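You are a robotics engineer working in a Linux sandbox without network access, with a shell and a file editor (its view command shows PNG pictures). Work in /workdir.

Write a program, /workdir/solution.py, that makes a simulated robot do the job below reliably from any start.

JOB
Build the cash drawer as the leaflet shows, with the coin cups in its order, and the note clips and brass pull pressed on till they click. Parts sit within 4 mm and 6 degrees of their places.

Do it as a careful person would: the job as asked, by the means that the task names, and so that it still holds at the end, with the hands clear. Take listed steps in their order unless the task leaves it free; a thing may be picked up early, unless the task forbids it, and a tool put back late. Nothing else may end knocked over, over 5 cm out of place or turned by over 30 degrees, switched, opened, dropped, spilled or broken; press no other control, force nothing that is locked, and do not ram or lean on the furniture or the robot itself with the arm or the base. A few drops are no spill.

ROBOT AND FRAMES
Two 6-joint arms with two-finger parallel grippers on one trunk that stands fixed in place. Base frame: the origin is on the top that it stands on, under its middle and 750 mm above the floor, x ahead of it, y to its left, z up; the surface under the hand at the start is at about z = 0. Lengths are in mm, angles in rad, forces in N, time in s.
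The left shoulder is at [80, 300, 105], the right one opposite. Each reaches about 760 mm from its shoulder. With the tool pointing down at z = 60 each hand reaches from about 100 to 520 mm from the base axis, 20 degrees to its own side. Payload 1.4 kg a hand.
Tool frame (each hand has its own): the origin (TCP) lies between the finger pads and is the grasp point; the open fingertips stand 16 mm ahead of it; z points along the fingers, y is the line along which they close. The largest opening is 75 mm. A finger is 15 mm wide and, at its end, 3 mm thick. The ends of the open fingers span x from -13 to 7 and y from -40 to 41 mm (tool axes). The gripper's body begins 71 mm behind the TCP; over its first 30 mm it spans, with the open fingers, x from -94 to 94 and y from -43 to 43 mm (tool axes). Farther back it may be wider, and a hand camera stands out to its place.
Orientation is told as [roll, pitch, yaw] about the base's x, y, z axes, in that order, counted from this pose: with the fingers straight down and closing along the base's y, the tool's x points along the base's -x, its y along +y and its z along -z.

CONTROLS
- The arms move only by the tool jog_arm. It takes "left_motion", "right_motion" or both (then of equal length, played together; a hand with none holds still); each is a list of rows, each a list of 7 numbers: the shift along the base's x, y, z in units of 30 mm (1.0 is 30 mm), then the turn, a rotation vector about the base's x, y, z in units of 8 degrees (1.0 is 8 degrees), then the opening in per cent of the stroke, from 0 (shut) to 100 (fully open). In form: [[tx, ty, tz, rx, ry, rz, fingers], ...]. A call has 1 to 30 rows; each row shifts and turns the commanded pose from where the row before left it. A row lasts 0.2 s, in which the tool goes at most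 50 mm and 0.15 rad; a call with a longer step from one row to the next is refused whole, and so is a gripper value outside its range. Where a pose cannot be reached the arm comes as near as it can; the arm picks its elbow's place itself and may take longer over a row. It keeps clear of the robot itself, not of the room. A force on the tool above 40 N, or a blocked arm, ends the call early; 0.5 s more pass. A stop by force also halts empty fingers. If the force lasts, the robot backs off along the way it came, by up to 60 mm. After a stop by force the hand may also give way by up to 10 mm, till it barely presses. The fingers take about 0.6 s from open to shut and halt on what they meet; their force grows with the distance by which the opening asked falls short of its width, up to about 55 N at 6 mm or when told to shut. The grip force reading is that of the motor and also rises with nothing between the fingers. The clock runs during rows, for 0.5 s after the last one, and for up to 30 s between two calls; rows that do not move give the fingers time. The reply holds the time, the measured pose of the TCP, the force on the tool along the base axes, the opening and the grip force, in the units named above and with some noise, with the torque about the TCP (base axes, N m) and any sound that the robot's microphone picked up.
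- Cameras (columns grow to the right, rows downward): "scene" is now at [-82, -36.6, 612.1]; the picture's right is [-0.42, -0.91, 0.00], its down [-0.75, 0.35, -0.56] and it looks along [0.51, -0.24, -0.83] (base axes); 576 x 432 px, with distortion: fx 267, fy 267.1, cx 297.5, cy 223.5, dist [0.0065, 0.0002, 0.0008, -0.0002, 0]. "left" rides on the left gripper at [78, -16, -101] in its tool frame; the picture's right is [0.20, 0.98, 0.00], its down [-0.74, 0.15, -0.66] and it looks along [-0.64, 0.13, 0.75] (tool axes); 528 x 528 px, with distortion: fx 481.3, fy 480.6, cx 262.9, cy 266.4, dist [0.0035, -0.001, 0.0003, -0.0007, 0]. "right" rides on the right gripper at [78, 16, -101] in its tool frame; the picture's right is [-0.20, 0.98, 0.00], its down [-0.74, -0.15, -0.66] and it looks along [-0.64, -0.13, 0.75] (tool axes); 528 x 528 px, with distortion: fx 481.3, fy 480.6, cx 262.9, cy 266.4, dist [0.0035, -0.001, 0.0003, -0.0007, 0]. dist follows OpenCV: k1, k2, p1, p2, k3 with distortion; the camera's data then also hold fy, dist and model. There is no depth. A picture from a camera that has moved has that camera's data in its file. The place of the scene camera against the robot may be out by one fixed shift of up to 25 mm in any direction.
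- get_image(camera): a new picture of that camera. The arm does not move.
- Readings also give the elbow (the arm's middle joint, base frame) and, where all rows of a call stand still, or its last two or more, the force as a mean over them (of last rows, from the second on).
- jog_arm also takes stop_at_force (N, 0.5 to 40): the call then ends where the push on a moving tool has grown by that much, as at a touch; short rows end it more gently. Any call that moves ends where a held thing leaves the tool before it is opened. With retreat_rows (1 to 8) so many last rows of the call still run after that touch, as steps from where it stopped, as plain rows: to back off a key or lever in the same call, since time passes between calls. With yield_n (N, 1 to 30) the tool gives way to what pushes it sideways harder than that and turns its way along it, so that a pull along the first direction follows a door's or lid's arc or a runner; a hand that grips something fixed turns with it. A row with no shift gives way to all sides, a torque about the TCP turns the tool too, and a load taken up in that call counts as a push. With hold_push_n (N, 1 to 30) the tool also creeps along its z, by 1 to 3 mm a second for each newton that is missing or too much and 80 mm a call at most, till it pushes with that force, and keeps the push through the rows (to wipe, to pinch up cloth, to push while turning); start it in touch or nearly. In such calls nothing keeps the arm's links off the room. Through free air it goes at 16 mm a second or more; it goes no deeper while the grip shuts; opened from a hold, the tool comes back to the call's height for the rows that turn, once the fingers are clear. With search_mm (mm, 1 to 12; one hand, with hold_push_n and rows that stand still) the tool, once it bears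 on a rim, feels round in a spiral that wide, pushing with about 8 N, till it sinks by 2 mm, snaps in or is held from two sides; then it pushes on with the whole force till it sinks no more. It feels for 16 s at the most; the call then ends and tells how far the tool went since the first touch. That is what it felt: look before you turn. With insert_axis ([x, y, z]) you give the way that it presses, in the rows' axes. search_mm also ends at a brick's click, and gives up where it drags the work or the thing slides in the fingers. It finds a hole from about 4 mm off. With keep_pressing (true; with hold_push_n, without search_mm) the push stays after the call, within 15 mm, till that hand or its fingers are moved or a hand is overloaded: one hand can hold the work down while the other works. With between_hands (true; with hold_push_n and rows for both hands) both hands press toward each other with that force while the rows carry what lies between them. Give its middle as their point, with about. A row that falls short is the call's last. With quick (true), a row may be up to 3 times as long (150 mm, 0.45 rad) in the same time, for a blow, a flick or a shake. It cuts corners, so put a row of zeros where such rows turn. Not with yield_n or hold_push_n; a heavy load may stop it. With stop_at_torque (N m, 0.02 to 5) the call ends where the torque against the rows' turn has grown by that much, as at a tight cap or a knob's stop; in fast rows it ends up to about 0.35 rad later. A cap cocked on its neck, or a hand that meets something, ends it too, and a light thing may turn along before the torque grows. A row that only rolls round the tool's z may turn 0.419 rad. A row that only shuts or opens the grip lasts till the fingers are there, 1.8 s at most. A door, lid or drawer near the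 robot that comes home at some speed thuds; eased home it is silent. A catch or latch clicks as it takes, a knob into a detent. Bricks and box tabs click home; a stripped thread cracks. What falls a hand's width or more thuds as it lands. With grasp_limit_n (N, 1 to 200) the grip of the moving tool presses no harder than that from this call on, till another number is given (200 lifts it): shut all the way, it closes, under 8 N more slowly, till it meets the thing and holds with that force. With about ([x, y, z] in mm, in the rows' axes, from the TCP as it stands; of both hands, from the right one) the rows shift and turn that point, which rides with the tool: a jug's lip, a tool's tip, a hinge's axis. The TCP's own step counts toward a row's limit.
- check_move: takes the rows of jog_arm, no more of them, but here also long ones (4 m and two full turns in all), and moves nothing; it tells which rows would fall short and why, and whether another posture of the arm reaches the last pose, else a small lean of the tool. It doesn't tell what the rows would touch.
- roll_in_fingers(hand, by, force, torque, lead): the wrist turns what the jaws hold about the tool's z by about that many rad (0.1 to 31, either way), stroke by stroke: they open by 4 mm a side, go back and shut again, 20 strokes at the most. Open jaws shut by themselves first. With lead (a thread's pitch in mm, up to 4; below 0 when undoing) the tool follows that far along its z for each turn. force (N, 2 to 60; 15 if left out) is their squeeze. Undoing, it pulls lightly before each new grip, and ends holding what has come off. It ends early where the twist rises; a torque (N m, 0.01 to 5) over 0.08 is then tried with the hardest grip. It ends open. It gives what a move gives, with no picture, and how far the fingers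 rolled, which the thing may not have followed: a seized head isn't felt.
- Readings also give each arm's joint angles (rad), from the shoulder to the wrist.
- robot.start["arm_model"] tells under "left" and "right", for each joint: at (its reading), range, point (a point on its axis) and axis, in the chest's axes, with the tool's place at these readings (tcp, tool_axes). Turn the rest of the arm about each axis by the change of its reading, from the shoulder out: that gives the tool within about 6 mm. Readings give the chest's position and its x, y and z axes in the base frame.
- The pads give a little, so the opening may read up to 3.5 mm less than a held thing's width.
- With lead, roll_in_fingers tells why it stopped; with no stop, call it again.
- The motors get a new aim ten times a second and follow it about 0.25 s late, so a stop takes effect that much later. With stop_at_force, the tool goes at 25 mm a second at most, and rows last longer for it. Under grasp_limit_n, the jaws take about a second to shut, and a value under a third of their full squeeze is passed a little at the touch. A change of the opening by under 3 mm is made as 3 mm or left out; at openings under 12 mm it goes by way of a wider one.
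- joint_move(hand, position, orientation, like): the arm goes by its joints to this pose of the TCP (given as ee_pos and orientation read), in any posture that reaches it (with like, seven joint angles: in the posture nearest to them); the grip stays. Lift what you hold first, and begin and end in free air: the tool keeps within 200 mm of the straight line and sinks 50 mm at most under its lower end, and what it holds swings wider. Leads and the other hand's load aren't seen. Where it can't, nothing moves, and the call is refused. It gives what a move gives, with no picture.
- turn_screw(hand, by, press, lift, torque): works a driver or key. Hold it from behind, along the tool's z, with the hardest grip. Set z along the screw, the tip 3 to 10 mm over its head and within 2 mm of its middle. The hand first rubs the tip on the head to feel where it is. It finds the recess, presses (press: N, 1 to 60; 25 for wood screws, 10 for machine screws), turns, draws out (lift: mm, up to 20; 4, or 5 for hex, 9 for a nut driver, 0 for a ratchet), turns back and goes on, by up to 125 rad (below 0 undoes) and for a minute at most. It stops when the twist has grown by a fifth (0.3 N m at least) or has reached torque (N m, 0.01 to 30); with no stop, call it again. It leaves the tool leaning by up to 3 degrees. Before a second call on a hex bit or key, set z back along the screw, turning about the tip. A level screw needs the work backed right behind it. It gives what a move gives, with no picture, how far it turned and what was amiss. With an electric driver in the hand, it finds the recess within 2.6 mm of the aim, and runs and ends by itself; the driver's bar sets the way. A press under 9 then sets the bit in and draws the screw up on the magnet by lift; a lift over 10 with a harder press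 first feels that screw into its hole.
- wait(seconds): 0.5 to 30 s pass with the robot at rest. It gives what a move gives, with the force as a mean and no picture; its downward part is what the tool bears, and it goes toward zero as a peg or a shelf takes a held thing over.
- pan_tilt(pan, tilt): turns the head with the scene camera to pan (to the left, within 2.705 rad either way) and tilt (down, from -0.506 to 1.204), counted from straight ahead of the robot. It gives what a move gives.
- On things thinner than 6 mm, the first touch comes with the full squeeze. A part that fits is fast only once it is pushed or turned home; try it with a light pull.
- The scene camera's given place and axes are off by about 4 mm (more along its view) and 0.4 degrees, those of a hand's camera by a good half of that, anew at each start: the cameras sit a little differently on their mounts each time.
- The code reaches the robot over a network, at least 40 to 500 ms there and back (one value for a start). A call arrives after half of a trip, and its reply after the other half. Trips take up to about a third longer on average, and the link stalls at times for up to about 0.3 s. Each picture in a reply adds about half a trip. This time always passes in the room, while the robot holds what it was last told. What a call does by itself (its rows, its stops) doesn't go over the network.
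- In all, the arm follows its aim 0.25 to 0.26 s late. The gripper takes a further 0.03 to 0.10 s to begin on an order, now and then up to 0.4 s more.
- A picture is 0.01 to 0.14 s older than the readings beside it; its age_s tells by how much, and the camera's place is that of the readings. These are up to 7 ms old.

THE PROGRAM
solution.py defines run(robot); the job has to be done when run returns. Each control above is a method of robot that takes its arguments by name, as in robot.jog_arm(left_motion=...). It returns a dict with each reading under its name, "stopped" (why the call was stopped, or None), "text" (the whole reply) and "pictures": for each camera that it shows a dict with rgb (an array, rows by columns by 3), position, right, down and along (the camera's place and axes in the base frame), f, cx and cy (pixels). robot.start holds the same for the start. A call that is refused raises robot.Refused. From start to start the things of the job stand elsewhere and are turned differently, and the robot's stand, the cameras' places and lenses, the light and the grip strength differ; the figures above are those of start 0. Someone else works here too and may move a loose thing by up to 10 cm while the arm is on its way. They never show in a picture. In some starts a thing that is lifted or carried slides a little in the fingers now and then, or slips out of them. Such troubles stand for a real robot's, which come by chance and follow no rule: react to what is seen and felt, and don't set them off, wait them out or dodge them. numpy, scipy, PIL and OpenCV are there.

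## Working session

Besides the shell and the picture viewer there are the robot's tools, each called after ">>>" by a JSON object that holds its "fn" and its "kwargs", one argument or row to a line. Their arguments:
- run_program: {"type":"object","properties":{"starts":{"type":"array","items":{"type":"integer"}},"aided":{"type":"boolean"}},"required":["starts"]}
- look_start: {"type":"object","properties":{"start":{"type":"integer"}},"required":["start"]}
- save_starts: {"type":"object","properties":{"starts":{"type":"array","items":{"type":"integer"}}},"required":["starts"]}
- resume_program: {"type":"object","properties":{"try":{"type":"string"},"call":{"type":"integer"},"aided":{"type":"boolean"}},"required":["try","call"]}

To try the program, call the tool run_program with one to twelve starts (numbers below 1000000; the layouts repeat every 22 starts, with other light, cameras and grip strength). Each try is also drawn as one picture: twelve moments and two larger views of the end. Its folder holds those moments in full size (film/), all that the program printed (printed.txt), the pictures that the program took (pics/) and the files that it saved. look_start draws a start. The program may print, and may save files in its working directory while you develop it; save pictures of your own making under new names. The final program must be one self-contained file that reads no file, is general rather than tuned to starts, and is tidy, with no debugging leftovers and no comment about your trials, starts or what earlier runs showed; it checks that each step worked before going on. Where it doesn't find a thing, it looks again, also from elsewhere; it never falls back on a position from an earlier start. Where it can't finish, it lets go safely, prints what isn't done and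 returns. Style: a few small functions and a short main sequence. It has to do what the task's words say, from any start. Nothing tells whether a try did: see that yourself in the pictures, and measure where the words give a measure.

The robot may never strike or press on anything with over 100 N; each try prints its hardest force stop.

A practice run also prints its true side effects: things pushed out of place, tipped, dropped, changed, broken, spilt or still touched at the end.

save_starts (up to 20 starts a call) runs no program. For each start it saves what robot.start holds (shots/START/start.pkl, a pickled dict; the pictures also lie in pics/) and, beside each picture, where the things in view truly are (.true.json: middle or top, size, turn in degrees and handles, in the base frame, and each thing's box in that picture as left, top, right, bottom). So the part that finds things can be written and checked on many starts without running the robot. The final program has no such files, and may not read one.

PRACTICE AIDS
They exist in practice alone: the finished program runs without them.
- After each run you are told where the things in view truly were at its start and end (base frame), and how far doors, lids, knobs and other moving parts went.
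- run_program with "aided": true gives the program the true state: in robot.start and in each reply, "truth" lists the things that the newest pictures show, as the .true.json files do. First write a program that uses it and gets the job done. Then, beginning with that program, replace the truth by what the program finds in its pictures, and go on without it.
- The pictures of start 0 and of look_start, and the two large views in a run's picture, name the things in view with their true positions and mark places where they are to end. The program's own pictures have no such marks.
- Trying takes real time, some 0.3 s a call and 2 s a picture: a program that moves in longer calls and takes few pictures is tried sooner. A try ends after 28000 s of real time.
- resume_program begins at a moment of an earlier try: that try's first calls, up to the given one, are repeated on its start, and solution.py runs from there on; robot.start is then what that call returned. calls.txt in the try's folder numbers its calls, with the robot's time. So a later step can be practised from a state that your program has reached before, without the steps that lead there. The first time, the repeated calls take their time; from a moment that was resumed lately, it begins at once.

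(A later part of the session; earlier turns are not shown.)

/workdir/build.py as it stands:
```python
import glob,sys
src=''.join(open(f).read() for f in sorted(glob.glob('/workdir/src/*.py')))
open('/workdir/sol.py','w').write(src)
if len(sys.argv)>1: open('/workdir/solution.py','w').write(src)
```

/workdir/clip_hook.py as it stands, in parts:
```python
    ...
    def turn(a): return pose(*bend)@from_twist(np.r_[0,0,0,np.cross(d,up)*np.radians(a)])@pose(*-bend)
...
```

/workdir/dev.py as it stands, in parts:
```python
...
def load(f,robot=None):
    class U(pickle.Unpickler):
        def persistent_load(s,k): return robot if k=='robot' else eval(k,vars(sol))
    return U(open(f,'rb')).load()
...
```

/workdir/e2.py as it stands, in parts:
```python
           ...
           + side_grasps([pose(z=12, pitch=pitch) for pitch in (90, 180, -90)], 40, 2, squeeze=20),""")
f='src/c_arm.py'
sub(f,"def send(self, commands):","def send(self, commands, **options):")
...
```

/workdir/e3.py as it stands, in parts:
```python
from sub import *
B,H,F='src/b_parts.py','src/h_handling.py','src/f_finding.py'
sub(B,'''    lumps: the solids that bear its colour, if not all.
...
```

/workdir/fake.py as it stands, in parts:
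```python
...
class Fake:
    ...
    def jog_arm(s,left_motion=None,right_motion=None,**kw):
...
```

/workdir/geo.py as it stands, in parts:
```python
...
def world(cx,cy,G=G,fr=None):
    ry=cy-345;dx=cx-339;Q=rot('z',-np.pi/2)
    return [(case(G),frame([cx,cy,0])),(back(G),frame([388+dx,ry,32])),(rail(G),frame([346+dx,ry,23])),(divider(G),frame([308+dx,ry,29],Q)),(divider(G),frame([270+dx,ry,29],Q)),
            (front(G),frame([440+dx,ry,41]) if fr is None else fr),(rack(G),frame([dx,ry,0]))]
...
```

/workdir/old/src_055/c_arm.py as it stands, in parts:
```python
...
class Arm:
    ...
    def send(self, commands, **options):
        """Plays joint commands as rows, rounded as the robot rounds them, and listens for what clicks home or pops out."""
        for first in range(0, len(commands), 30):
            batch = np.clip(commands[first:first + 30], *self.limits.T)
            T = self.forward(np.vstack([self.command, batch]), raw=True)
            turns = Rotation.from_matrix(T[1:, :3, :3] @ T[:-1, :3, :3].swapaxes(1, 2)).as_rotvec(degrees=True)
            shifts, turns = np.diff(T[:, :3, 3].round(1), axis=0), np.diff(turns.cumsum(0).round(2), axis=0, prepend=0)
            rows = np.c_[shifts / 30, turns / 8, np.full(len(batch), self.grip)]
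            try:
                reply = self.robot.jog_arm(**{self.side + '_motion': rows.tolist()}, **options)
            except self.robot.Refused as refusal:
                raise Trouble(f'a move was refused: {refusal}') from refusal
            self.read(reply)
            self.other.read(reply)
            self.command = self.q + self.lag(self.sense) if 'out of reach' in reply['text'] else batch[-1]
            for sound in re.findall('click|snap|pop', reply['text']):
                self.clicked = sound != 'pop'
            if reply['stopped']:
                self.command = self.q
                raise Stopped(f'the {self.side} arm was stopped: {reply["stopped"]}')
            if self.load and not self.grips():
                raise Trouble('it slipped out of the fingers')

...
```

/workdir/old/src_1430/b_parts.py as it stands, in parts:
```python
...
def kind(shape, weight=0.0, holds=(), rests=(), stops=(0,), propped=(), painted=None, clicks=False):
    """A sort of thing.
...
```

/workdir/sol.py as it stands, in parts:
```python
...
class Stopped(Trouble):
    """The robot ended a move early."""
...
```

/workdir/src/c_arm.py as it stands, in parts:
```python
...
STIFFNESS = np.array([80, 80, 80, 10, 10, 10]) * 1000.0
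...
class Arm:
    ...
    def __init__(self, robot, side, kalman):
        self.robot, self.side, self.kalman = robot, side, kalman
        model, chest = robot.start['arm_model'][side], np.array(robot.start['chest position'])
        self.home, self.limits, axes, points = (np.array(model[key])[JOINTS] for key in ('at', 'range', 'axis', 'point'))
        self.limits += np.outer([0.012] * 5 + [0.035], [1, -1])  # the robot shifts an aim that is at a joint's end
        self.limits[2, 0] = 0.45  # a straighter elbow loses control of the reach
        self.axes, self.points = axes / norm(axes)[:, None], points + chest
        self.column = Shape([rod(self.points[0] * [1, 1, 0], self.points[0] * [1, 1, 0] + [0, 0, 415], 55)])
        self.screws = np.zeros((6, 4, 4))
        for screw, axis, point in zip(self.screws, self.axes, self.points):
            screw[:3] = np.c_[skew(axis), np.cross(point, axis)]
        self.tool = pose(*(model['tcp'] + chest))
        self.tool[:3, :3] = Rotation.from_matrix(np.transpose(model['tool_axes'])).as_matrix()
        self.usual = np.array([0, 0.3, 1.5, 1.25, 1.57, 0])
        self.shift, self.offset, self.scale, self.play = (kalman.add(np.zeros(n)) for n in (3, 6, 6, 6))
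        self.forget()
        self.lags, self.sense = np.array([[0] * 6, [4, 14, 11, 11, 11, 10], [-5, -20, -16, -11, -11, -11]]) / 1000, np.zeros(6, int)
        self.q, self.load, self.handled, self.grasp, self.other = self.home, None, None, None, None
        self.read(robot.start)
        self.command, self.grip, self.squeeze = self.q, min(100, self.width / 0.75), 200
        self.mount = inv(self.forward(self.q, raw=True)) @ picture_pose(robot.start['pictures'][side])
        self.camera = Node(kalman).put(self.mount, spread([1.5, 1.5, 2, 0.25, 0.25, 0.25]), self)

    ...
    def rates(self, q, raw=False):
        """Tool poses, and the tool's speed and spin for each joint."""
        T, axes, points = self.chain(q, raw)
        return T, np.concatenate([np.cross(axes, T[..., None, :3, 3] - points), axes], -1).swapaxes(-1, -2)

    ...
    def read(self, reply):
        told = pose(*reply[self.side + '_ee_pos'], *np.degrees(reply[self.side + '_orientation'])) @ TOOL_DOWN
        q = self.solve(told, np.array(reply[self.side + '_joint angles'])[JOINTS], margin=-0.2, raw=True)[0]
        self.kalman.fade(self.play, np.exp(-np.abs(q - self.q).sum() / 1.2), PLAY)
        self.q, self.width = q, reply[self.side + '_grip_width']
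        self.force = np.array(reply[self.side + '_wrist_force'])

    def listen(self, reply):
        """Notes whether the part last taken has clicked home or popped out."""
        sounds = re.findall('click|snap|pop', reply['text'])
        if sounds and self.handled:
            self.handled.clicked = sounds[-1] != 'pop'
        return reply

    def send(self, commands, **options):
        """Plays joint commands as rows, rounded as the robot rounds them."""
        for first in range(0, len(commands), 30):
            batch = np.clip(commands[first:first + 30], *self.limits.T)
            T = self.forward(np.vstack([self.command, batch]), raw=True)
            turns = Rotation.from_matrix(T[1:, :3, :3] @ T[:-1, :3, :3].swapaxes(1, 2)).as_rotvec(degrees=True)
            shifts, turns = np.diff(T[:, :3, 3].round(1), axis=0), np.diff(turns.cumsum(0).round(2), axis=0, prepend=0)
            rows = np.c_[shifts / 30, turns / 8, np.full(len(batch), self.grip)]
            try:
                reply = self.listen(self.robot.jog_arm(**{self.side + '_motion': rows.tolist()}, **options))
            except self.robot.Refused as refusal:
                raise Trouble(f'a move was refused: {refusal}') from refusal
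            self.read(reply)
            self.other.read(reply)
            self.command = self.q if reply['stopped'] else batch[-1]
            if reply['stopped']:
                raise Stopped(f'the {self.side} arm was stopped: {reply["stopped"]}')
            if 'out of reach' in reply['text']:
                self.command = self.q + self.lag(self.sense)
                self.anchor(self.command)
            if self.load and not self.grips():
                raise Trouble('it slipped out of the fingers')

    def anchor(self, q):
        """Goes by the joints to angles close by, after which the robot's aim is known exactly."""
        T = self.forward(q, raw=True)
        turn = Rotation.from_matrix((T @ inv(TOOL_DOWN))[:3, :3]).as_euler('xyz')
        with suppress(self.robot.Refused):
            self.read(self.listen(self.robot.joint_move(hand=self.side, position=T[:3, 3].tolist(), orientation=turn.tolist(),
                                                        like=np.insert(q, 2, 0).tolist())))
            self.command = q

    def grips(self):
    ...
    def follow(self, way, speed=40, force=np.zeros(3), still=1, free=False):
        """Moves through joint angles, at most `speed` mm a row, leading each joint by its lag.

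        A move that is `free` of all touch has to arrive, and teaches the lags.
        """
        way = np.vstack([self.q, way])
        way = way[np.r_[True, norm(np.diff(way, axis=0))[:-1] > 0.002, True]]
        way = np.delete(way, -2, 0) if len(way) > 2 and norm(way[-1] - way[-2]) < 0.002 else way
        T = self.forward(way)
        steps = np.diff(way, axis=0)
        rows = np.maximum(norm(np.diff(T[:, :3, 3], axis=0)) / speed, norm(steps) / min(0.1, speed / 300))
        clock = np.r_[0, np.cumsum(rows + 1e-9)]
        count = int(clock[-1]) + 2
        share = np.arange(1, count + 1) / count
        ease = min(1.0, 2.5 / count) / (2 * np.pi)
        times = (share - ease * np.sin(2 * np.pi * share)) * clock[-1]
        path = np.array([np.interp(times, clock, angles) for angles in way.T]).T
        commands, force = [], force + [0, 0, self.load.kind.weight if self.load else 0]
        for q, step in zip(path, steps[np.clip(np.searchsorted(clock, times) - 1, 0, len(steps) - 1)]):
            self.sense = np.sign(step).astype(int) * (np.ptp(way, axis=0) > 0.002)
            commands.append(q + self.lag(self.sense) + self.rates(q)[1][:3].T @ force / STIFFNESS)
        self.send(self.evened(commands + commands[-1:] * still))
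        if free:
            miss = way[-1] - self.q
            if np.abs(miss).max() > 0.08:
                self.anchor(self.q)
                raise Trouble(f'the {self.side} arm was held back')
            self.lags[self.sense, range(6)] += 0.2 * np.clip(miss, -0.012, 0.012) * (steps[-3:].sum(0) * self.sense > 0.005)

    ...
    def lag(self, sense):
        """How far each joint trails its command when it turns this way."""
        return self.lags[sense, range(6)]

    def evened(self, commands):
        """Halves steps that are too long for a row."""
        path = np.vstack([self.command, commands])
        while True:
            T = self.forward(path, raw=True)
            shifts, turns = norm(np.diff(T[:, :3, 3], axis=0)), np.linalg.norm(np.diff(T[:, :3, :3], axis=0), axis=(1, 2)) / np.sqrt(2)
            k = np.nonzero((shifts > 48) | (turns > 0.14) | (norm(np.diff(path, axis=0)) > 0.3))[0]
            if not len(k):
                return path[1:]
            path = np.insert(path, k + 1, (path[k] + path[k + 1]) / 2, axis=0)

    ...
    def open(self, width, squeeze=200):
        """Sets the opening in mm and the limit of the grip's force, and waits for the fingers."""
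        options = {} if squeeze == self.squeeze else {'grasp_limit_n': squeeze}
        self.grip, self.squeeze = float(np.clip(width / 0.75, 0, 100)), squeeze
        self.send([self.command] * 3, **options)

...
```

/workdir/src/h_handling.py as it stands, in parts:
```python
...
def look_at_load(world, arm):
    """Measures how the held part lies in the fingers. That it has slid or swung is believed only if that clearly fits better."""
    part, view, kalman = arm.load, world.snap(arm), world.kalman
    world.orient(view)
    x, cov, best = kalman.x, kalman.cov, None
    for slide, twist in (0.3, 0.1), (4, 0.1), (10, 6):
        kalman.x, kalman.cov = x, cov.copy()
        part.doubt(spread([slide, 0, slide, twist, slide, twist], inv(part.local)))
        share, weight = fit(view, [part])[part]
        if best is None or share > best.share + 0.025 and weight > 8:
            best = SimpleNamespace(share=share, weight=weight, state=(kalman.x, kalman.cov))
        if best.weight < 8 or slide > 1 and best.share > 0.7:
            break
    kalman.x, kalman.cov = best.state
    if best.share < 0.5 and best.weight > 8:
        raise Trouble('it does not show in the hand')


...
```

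View /workdir/tmp/m.png

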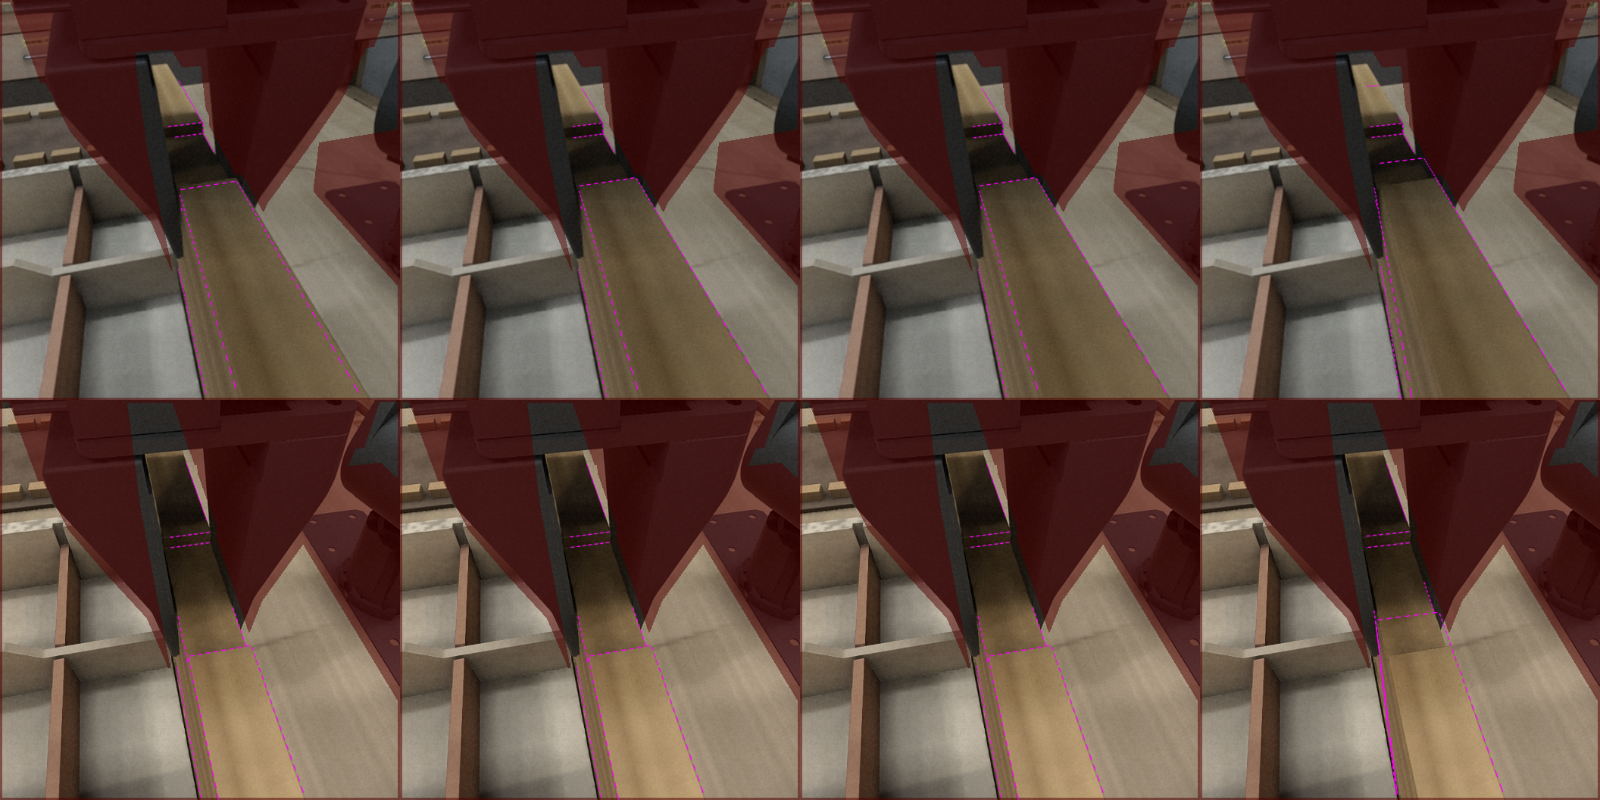

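```bash
cd /workdir; python - <<'E'
def sub(f,a,b):
    s=open(f).read(); assert s.count(a)==1,(f,a,s.count(a)); open(f,'w').write(s.replace(a,b))
sub('src/h_handling.py',"(4, 0.1), (10, 6):","(4, 0.1), (10, 0.1 if part in world.boards else 6):")
f='src/c_arm.py'
sub(f,'''            self.command = self.q if reply['stopped'] else batch[-1]
            if reply['stopped']:
                raise Stopped(f'the {self.side} arm was stopped: {reply["stopped"]}')
            if 'out of reach' in reply['text']:
                self.command = self.q + self.lag(self.sense)
                self.anchor(self.command)
''','''            self.command = self.q + self.lead(self.q) if 'out of reach' in reply['text'] else batch[-1]
            if reply['stopped']:
                self.command = self.q
                raise Stopped(f'the {self.side} arm was stopped: {reply["stopped"]}')
''')
sub(f,'''        """Goes by the joints to angles close by, after which the robot's aim is known exactly."""
''','''        """Goes by the joints to angles close by, after which the robot's aim is known exactly; if that is refused, the aim is reckoned."""
''')
sub(f,'''        with suppress(self.robot.Refused):
            self.read(self.listen(self.robot.joint_move(hand=self.side, position=T[:3, 3].tolist(), orientation=turn.tolist(),
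                                                        like=np.insert(q, 2, 0).tolist())))
            self.command = q
''','''        try:
            reply = self.robot.joint_move(hand=self.side, position=T[:3, 3].tolist(), orientation=turn.tolist(), like=np.insert(q, 2, 0).tolist())
        except self.robot.Refused:
            self.command = self.q + self.lead(self.q)
        else:
            self.take_in(reply)
            self.command = q
''')
sub(f,'''    def listen(self, reply):
        """Notes whether the part last taken has clicked home or popped out."""
        sounds = re.findall('click|snap|pop', reply['text'])
        if sounds and self.handled:
            self.handled.clicked = sounds[-1] != 'pop'
        return reply
''','''    def take_in(self, reply):
        """Reads both arms after a move, and notes whether the part last taken has clicked home or popped out."""
        self.read(reply)
        self.other.read(reply)
        sounds = re.findall('click|snap|pop', reply['text'])
        if sounds and self.handled:
            self.handled.clicked = sounds[-1] != 'pop'
''')
sub(f,"reply = self.listen(self.robot.jog_arm(**{self.side + '_motion': rows.tolist()}, **options))","reply = self.robot.jog_arm(**{self.side + '_motion': rows.tolist()}, **options)")
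sub(f,'''            self.read(reply)
            self.other.read(reply)
            self.command = self.q + self.lead''','''            self.take_in(reply)
            self.command = self.q + self.lead''')
sub(f,'''        commands, force = [], force + [0, 0, self.load.kind.weight if self.load else 0]
''','''        commands, self.effort = [], force + [0, 0, self.load.kind.weight if self.load else 0]
''')
sub(f,"commands.append(q + self.lag(self.sense) + self.rates(q)[1][:3].T @ force / STIFFNESS)","commands.append(q + self.lead(q))")
sub(f,'''    def evened(self''','''    def lead(self, q):
        """How far the command has to be ahead of the joints, for their lag and for the force that the tool is to exert."""
        return self.lag(self.sense) + self.rates(q)[1][:3].T @ self.effort / STIFFNESS

    def evened(self''')
sub(f,'''        self.lags, self.sense = np.array([[0] * 6, [4, 14, 11, 11, 11, 10], [-5, -20, -16, -11, -11, -11]]) / 1000, np.zeros(6, int)
''','''        self.lags = np.array([[0] * 6, [4, 14, 11, 11, 11, 10], [-5, -20, -16, -11, -11, -11]]) / 1000
        self.sense, self.effort = np.zeros(6, int), np.zeros(3)
''')
E
python build.py; python -c "import sol"; sed -n '/def read(self/,/def push/p' src/c_arm.py; grep -n "\.force" src/*.py
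```

```text
    def read(self, reply):
        told = pose(*reply[self.side + '_ee_pos'], *np.degrees(reply[self.side + '_orientation'])) @ TOOL_DOWN
        q = self.solve(told, np.array(reply[self.side + '_joint angles'])[JOINTS], margin=-0.2, raw=True)[0]
        self.kalman.fade(self.play, np.exp(-np.abs(q - self.q).sum() / 1.2), PLAY)
        self.q, self.width = q, reply[self.side + '_grip_width']
        self.force = np.array(reply[self.side + '_wrist_force'])

    def take_in(self, reply):
        """Reads both arms after a move, and notes whether the part last taken has clicked home or popped out."""
        self.read(reply)
        self.other.read(reply)
        sounds = re.findall('click|snap|pop', reply['text'])
        if sounds and self.handled:
            self.handled.clicked = sounds[-1] != 'pop'

    def send(self, commands, **options):
        """Plays joint commands as rows, rounded as the robot rounds them."""
        for first in range(0, len(commands), 30):
            batch = np.clip(commands[first:first + 30], *self.limits.T)
            T = self.forward(np.vstack([self.command, batch]), raw=True)
            turns = Rotation.from_matrix(T[1:, :3, :3] @ T[:-1, :3, :3].swapaxes(1, 2)).as_rotvec(degrees=True)
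            shifts, turns = np.diff(T[:, :3, 3].round(1), axis=0), np.diff(turns.cumsum(0).round(2), axis=0, prepend=0)
            rows = np.c_[shifts / 30, turns / 8, np.full(len(batch), self.grip)]
            try:
                reply = self.robot.jog_arm(**{self.side + '_motion': rows.tolist()}, **options)
            except self.robot.Refused as refusal:
                raise Trouble(f'a move was refused: {refusal}') from refusal
            self.take_in(reply)
            self.command = self.q + self.lead(self.q) if 'out of reach' in reply['text'] else batch[-1]
            if reply['stopped']:
                self.command = self.q
                raise Stopped(f'the {self.side} arm was stopped: {reply["stopped"]}')
            if self.load and not self.grips():
                raise Trouble('it slipped out of the fingers')

    def anchor(self, q):
        """Goes by the joints to angles close by, after which the robot's aim is known exactly; if that is refused, the aim is reckoned."""
        T = self.forward(q, raw=True)
        turn = Rotation.from_matrix((T @ inv(TOOL_DOWN))[:3, :3]).as_euler('xyz')
        try:
            reply = self.robot.joint_move(hand=self.side, position=T[:3, 3].tolist(), orientation=turn.tolist(), like=np.insert(q, 2, 0).tolist())
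        except self.robot.Refused:
            self.command = self.q + self.lead(self.q)
        else:
            self.take_in(reply)
            self.command = q

    def grips(self):
        """Whether the opening is that of the last grasp."""
        return max(1, self.grasp.width - 4) < self.width < self.grasp.width + 2

    def follow(self, way, speed=40, force=np.zeros(3), still=1, free=False):
        """Moves through joint angles, at most `speed` mm a row, leading each joint by its lag.

        A move that is `free` of all touch has to arrive, and teaches the lags.
        """
        way = np.vstack([self.q, way])
        way = way[np.r_[True, norm(np.diff(way, axis=0))[:-1] > 0.002, True]]
        way = np.delete(way, -2, 0) if len(way) > 2 and norm(way[-1] - way[-2]) < 0.002 else way
        T = self.forward(way)
        steps = np.diff(way, axis=0)
        rows = np.maximum(norm(np.diff(T[:, :3, 3], axis=0)) / speed, norm(steps) / min(0.1, speed / 300))
        clock = np.r_[0, np.cumsum(rows + 1e-9)]
        count = int(clock[-1]) + 2
        share = np.arange(1, count + 1) / count
        ease = min(1.0, 2.5 / count) / (2 * np.pi)
        times = (share - ease * np.sin(2 * np.pi * share)) * clock[-1]
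        path = np.array([np.interp(times, clock, angles) for angles in way.T]).T
        commands, self.effort = [], force + [0, 0, self.load.kind.weight if self.load else 0]
        for q, step in zip(path, steps[np.clip(np.searchsorted(clock, times) - 1, 0, len(steps) - 1)]):
            self.sense = np.sign(step).astype(int) * (np.ptp(way, axis=0) > 0.002)
            commands.append(q + self.lead(q))
        self.send(self.evened(commands + commands[-1:] * still))
        if free:
            miss = way[-1] - self.q
            if np.abs(miss).max() > 0.08:
                self.anchor(self.q)
                raise Trouble(f'the {self.side} arm was held back')
            self.lags[self.sense, range(6)] += 0.2 * np.clip(miss, -0.012, 0.012) * (steps[-3:].sum(0) * self.sense > 0.005)

    def push(self, force=0):
src/c_arm.py:187:        self.force = np.array(reply[self.side + '_wrist_force'])
```

```bash
cd /workdir; cat src/f_finding.py | sed -n 1,260p
```

```text
# ---------------------------------------------------------------- finding things

# Brightness, red against blue and purple against green, beside the table's: mean and scatter.
COLOURS = {'table': ([-0.1, 0, 0], [0.3, 0.05, 0.03]), 'wood': ([-0.45, 0.22, -0.02], [0.45, 0.16, 0.06]),
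           'white': ([-0.17, -0.2, 0.01], [0.25, 0.06, 0.04]), 'black': ([-1.1, -0.21, 0.04], [0.42, 0.1, 0.04]),
           'red': ([-0.95, 0.65, 0.5], [0.35, 0.2, 0.17]), 'yellow': ([-0.65, 0.88, -0.46], [0.3, 0.2, 0.09]),
           'green': ([-0.9, -0.3, -0.53], [0.35, 0.14, 0.18]), 'blue': ([-0.85, -0.9, 0.07], [0.35, 0.27, 0.07]),
           'brass': ([-0.4, 0.62, -0.27], [0.4, 0.25, 0.07]), 'pale': ([0.15, -0.11, 0], [0.2, 0.04, 0.03])}
ALIKE = {'white': ['black', 'pale'], 'black': ['white'], 'yellow': ['brass'], 'brass': ['yellow', 'red']}


def on_table(world, points, margin=0):
    """Whether points are over this job's part of the table."""
    x, y, _ = np.moveaxis(apply(inv(world.jig.pose), points), -1, 0)
    back = np.select([y > 400 - margin, y > 60 - margin, y > margin - 120], [70, 155, 230], 175)
    return (x > margin - 400) & (x < back - margin) & (np.abs(y) < 560 - margin)


def colour_shares(world, view):
    """For each colour, how likely each pixel is to be of it."""
    if 'shares' not in view.maps:
        bare = view.open.copy()
        for node, shape in world.things():
            view.paint(bare, shape, node.pose, 0)
        pixels = np.argwhere(bare[::4, ::4])[:, ::-1] * 4
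        u, v = pixels[on_table(world, view.on_level(pixels, 0), 15)].T
        if len(u) > 600:
            world.table_colours[view.camera] = np.median(view.colour[v, u], 0)
        colour = cv2.GaussianBlur(view.colour, (0, 0), 0.7) - world.table_colours.get(view.camera, np.median(view.colour, (0, 1)))
        odds = np.array([(1 + (((colour - mean) / scatter) ** 2).sum(-1) / 4) ** -4 / np.prod(scatter)
                         for mean, scatter in np.array(list(COLOURS.values()), np.float32)])
        view.maps['shares'] = dict(zip(COLOURS, odds / odds.sum(0)))
    return view.maps['shares']


def likeness(world, view, part):
    """For each pixel, from -1 to 1, how much it looks like the part and not like something known."""
    shares, others = colour_shares(world, view), np.zeros_like(view.open)
    for node, shape in world.things(part):
        if part.colour == 'white' or node in world.parts and node.colour != 'wood':
            view.paint(others, shape, node.pose, 1)
    like = 2 * shares[part.colour] + sum(shares[name] for name in ALIKE.get(part.colour, ())) - 1
    return np.where(cv2.dilate(others, np.ones((5, 5))), like * (like < 0) / 4, like) * view.open


def blobs(world, view, part, point, scatter):
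    """The middles of patches of the part's colour and size, on or over the table; the clearest and nearest to a point first."""
    size = np.median(np.ptp(part.kind.lumps[0], axis=0)) * view.focal[0] / norm(point - view.camera.pose[:3, 3])
    like = np.maximum(likeness(world, view, part), 0)
    patch = cv2.GaussianBlur(like, (0, 0), size / 3) - cv2.GaussianBlur(like, (0, 0), size)
    pixels = np.argwhere((patch > 0.04) & (patch == cv2.dilate(patch, np.ones((int(size) + 3,) * 2))))[:, ::-1]
    pixels = pixels[on_table(world, view.on_level(pixels, 10)) | on_table(world, view.on_level(pixels, 60), 15)]
    away = norm(view.on_level(pixels, point[2]) - point)
    return pixels[np.argsort(-patch[pixels[:, 1], pixels[:, 0]] / (1 + (away / scatter) ** 2))]


def overlap(view, like, part, T, reach):
    """The best score of the part's silhouette, in square mm, and the pose that has it, within a reach in mm of a pose."""
    middle = apply(T, [part.shape.middle])
    scale = view.focal[0] / norm(middle[0] - view.camera.pose[:3, 3])
    inside = view.paint(np.zeros_like(view.open), part.kind.painted, T, 1)
    u, v, width, height = cv2.boundingRect(inside)
    if not width:
        return 0, T
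    slide, rim, step = int(reach * scale), int(4 * scale) + 2, 1 + (scale > 1.2)
    inside = np.pad(inside[v:v + height, u:u + width], rim)
    around = cv2.dilate(inside, np.ones((2 * rim + 1,) * 2)) - inside
    window = cv2.getRectSubPix(np.pad(like, 1), np.add(inside.shape[::-1], 2 * slide), (u + width / 2 + 0.5, v + height / 2 + 0.5))
    window, inside, around = (image[::step, ::step].astype(np.float32) for image in (window, inside, around))
    scores = cv2.matchTemplate(window, inside, cv2.TM_CCORR) - cv2.matchTemplate(np.maximum(window, 0), around, cv2.TM_CCORR) / 2
    _, best, _, corner = cv2.minMaxLoc(scores)
    moved = view.on_level(view.project(middle) + np.multiply(corner, step) - slide, middle[0, 2])
    return best * (step / scale) ** 2, pose(*(moved - middle)[0]) @ T


def guesses(view, like, part, rest, pixels):
    """Scores and poses, the best first, in which the part would cover patches of its colour."""
    found, reach = [], part.shape.radius / 3
    for pixel, yaw, lump in itertools.product(pixels, np.arange(0, 360, max(5, 480 / part.shape.radius)), part.kind.lumps):
        anchor = apply(pose(yaw=yaw) @ rest, [(lump.min(0) + lump.max(0)) / 2])
        T = pose(*(view.on_level(pixel[None], anchor[0, 2]) - anchor)[0], yaw=yaw) @ rest
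        found.append(overlap(view, like, part, T, reach))
    return sorted((guess for guess in found if guess[0] > 40), key=lambda guess: -guess[0])


def spanning(view, part, rest, pixels):
    """Poses in which a part with a lump at each end would reach from one patch to another."""
    anchors = apply(rest, [(lump.min(0) + lump.max(0)) / 2 for lump in part.kind.lumps])
    for pair in itertools.permutations(pixels, 2) if len(anchors) == 2 else ():
        ends = view.on_level(np.array(pair), anchors[:, 2:])
        due, span = (complex(*(points[1] - points[0])[:2]) for points in (anchors, ends))
        if abs(abs(span) - abs(due)) < 16:
            yield pose(*ends.mean(0), yaw=np.angle(span / due, deg=True)) @ pose(*-anchors.mean(0)) @ rest


def apart(part, T, other):
    return norm(apply(T - other, part.shape.corners)).mean()


def distinct(part, poses, least, count):
    """The first few poses that are at least so far apart."""
    kept = []
    for T in poses:
        if len(kept) < count and all(apart(part, T, other) > least for other in kept):
            kept.append(T)
    return kept


def try_pose(view, body, T, doubt, riders=(), parent=None):
    """What would come of laying a body at a pose and fitting it, with what rides on it, to a picture."""
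    kalman = body.kalman
    saved = kalman.x.copy(), kalman.cov.copy(), body.base, body.parent, body.known
    body.lay(T, doubt, parent)
    share, weight = overall(fit(view, [body, *riders], 0))
    trial = SimpleNamespace(start=T, doubt=doubt, pose=body.pose, share=share, weight=weight, score=(share - 0.35) * weight)
    kalman.x, kalman.cov, body.base, body.parent, body.known = saved
    return trial


def colour_found(world, view, part, T):
    """How likely each pixel is to be of the part's colour, where it should show if it has a pose."""
    inside = view.paint(np.zeros_like(view.open), part.kind.painted, T, 1)
    pixels = np.argwhere((inside * view.open)[::2, ::2])[:, ::-1] * 2
    placed = [(part.kind.painted, T)] + [(shape, node.pose) for node, shape in world.things(part)]
    u, v = pixels[view.cast([(shape, inv(view.camera.pose) @ T) for shape, T in placed], pixels)[2] == 0].T
    return colour_shares(world, view)[part.colour][v, u]


def looks_right(world, view, part, T):
    """Whether the part has its colour where it should show. Wood is too like the table to tell."""
    found = [1] if part.colour == 'wood' else colour_found(world, view, part, T)
    return np.sum(found) > 0.3 * len(found)


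def floor_under(world, point):
    """What a thing at a point would rest on, as a pose: the case's bottom, the rack's or the table."""
    for body, top in (world.case, 8), (world.rack, 6):
        if body.shape.gap(apply(inv(body.pose), [[*point[:2], 3]]))[0] < 0:
            return pose(z=top)
    return pose()


def lay_flat(world, part):
    """If the part is all but at rest on its floor, takes it to be so."""
    to_floor = inv(floor_under(world, part.middle))
    for rest in part.kind.rests:
        T = to_floor @ part.pose @ inv(rest)
        if abs(T[2, 3]) < 5 and T[2, 2] > 0.996:
            for k, sigma in (2, 0.3), (3, 0.004), (4, 0.004):
                T = to_floor @ part.pose @ inv(rest)
                world.kalman.observe((adjoint(rest) @ part.jacobian())[k], [-T[2, 3], -T[2, 1], T[2, 0]][k - 2], sigma)
            return


def clash(world, part, T):
    """A penalty for a pose at which the part would reach into the table or into other things."""
    points = apply(pose(z=3) @ T, part.kind.painted.skin(6))
    others = [body for body in world.bodies if body.sure and body is not part or body is world.leaflet]
    inside = sum((body.shape.gap(apply(inv(body.pose), points)) < -1.5).sum() for body in others)
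    return min(inside, 20) + 3 * max(0, -4 - apply(T, part.shape.corners)[:, 2].min())


def is_taken(world, part, T):
    """Whether another part of the same kind is known to have this pose."""
    return any(other.sure and other.kind is part.kind and apart(part, T, other.pose) < 15 for other in world.parts if other is not part)


def weigh_poses(world, view, part, point, earlier):
    """Trials of the ways in which a part might lie near a point, the best first."""
    like, pixels = likeness(world, view, part), blobs(world, view, part, point, 80)[:4]
    rests = [floor_under(world, point) @ rest for rest in part.kind.rests] + part.kind.propped
    found = [guesses(view, like, part, rest, pixels[:2]) for rest in rests]
    least = 0.5 * max([score for options in found for score, _ in options], default=0)
    poses = [*earlier, *(T for rest in rests for T in spanning(view, part, rest, pixels))]
    for options in found:
        poses += distinct(part, [T for score, T in options if score > least], 9, 4)
    tilt = min(6, 400 / part.shape.radius)
    trials = [try_pose(view, part, T, [4, 4, 6, tilt, tilt, 6]) for T in poses]
    best = distinct(part, [trial.pose for trial in sorted(trials, key=lambda trial: -trial.score)], 9, 3)
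    trials += [try_pose(view, part, T @ turn, [3, 3, 3, tilt, tilt, 3]) for T in best for turn in (pose(), pose(yaw=180))]
    for trial in trials:
        trial.score += overlap(view, like, part, trial.pose, 0)[0] / 0.9 / part.shape.radius
        trial.score += 6 * (trial.pose[2, 2] > 0.98) - clash(world, part, trial.pose)
    return sorted((trial for trial in trials if not is_taken(world, part, trial.pose)), key=lambda trial: -trial.score)


def sees(world, view, part):
    """Corrects the camera, then the part's pose; true if the part is where it was thought to be."""
    world.orient(view, part)
    for slack in 1, 2, 0:
        share, weight = fit(view, [part], 0.5)[part]
        if share >= 0.5 and weight > 8:
            return True
        part.doubt(spread(slack * np.array([3, 3, 2, 1, 1, 2]), pose(*part.shape.middle)))
    return False


def look_at(world, part, point, eyes, poses=()):
    """A picture of the part's surroundings from a new side; given a board's likely poses, a close one of the marks on its face."""
    distance, facing = 190 + part.shape.radius * 0.8, np.zeros(3)
    if poses and part in world.boards:
        distance, facing = 200, poses[0][:3, np.ptp(part.shape.corners, axis=0).argmin()]
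    view = world.look(world.arms, point, distance, [part], eyes, facing=facing)
    eyes.append(view.camera.pose[:3, 3])
    return view


def confirm(world, part):
    """Whether the part still lies where it is thought to, and the same way round."""
    eyes = []
    for _ in range(2):
        before, view = part.middle, look_at(world, part, part.middle, eyes)
        if sees(world, view, part) and looks_right(world, view, part, part.pose) and norm(part.middle - before) < 15:
            same, turned = (try_pose(view, part, part.pose @ pose(yaw=yaw), [2, 2, 1, 1, 1, 1]) for yaw in (0, 180))
            if same.share > (0.62 if part.colour == 'wood' else 0.45):
                return turned.score < same.score * 1.1 and not is_taken(world, part, part.pose)
    return False


def examine(world, part, point, earlier):
    """Looks near a point from several sides, till one way for the part to lie there clearly leads."""
    eyes, votes, misses = [], [], 0
    while len(votes) < 5 and misses < 2:
        view = look_at(world, part, point, eyes, earlier)
        world.orient(view, part)
        trials = likely_poses(world, view, part, point, earlier)
        if not trials:
            misses += 1
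            continue
        best = trials[0]
        rival = max([trial.score for trial in trials if apart(part, trial.pose, best.pose) > 10], default=0)
        votes.append((best.pose, min(best.score - rival + 3, 25)))
        lead = sum(margin if apart(part, T, best.pose) < 12 else -margin / 2 for T, margin in votes)
        if lead > (20 if part.kind is CUP else 26) - 5 * max(0, len(votes) - 2):
            part.lay(best.start, best.doubt)
            fit(view, [part], 0)
            lay_flat(world, part)
            return True
        point, earlier = apply(best.pose, [part.shape.middle])[0], distinct(part, [trial.pose for trial in trials], 10, 3)
    return False


def likely_poses(world, view, part, point, earlier=()):
    """As weigh_poses, but nothing unless the best of them is convincing."""
    trials = [trial for trial in weigh_poses(world, view, part, point, earlier) if trial.share > 0.52 and trial.weight > 12 and trial.score > 0]
    trials = [trial for trial in trials if part not in world.boards or on_table(world, trial.pose[:3, 3])]
    return trials if trials and looks_right(world, view, part, trials[0].pose) else []


def frozen(world, view):
    """Two copies of a view that stay valid when its camera moves on: the whole, and one without the edges of known things."""
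    view = copy.copy(view)
    view.camera = SimpleNamespace(pose=view.camera.pose, kalman=world.kalman, jacobian=lambda: 0)
    view.scene = [(body, body.shape) for body in world.bodies]
    known, stray = view.outline([body for body in world.bodies if body.known]), copy.copy(view)
    lines = np.rint(np.stack([known.pixels - known.along, known.pixels + known.along], 1)).astype(np.int32)
    stray.open, stray.maps = cv2.polylines(view.open.copy(), list(lines), False, 0, 2), {}
    return view, stray
```

```bash
cd /workdir; ls; wc -l src/*.py; cat hook.py; cat solution.py | head -30; cat build.py; grep -n "self.force\|\.force" src/*.py dev.py
```

```text
__pycache__
ba.py
bfit.py
build.py
data.py
dev.py
ex.py
fake.py
geo.py
hook.py
kin.py
lag.py
lg.sh
mfit.py
mont.py
old
ortho.py
ov.py
pics
pull_hook.py
runs
rv.py
shots
sol.py
solution.py
src
start0
sub.py
t1.py
t10.py
t2.py
t3.py
t4.py
t5.py
t6.py
t7.py
t8.py
t9.py
tmp
variants.txt
vis.py
why.py
wire_hook.py
x1.py
x2.py
x3.py
x4.py
x5.py
x6.py
x7.py
x8.py
x9.py
y1.py
y2.py
y3.py
y4.py
   145 src/a_geometry.py
   192 src/b_parts.py
   322 src/c_arm.py
   254 src/d_vision.py
   205 src/e_world.py
   440 src/f_finding.py
   254 src/g_planning.py
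   280 src/h_handling.py
   114 src/i_main.py
  2206 total
_pc=sol.picking_costs
def pc(world,part):
    c,s=_pc(world,part)
    if part.kind is CLIP and not getattr(part,'wired',False):
        c=c-np.array([g.width==WIRE for g in CLIP.grasps])*19.5+np.array([g.width==7.8 for g in CLIP.grasps])*15
    return c,s
sol.picking_costs=pc
_grab=sol.grab
def grab(world,arm,part,grasp,*a):
    if part.kind is CLIP: part.wired=True
    return _grab(world,arm,part,grasp,*a)
sol.grab=grab
import sys; sys.path.insert(0,'/workdir')
from dev import main as run
import glob,sys
src=''.join(open(f).read() for f in sorted(glob.glob('/workdir/src/*.py')))
open('/workdir/sol.py','w').write(src)
if len(sys.argv)>1: open('/workdir/solution.py','w').write(src)
src/c_arm.py:187:        self.force = np.array(reply[self.side + '_wrist_force'])
dev.py:142:wrap('step_down',None,lambda o,w,a,s,d=9:print('   step',at(w),s,'top %.1f'%o[2],off(w,a.load),'F %.0f %.0f %.0f'%tuple(a.force),err(w,a.load)))
dev.py:143:wrap('wedge_in',None,lambda o,w,a:print('   wedged',at(w),off(w,a.load),'F %.0f %.0f %.0f'%tuple(a.force)))
dev.py:188:    if force: print('   press',at(a),force,off(S.world,a.load) if a.load else show(a.pose),'F',a.force)
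```

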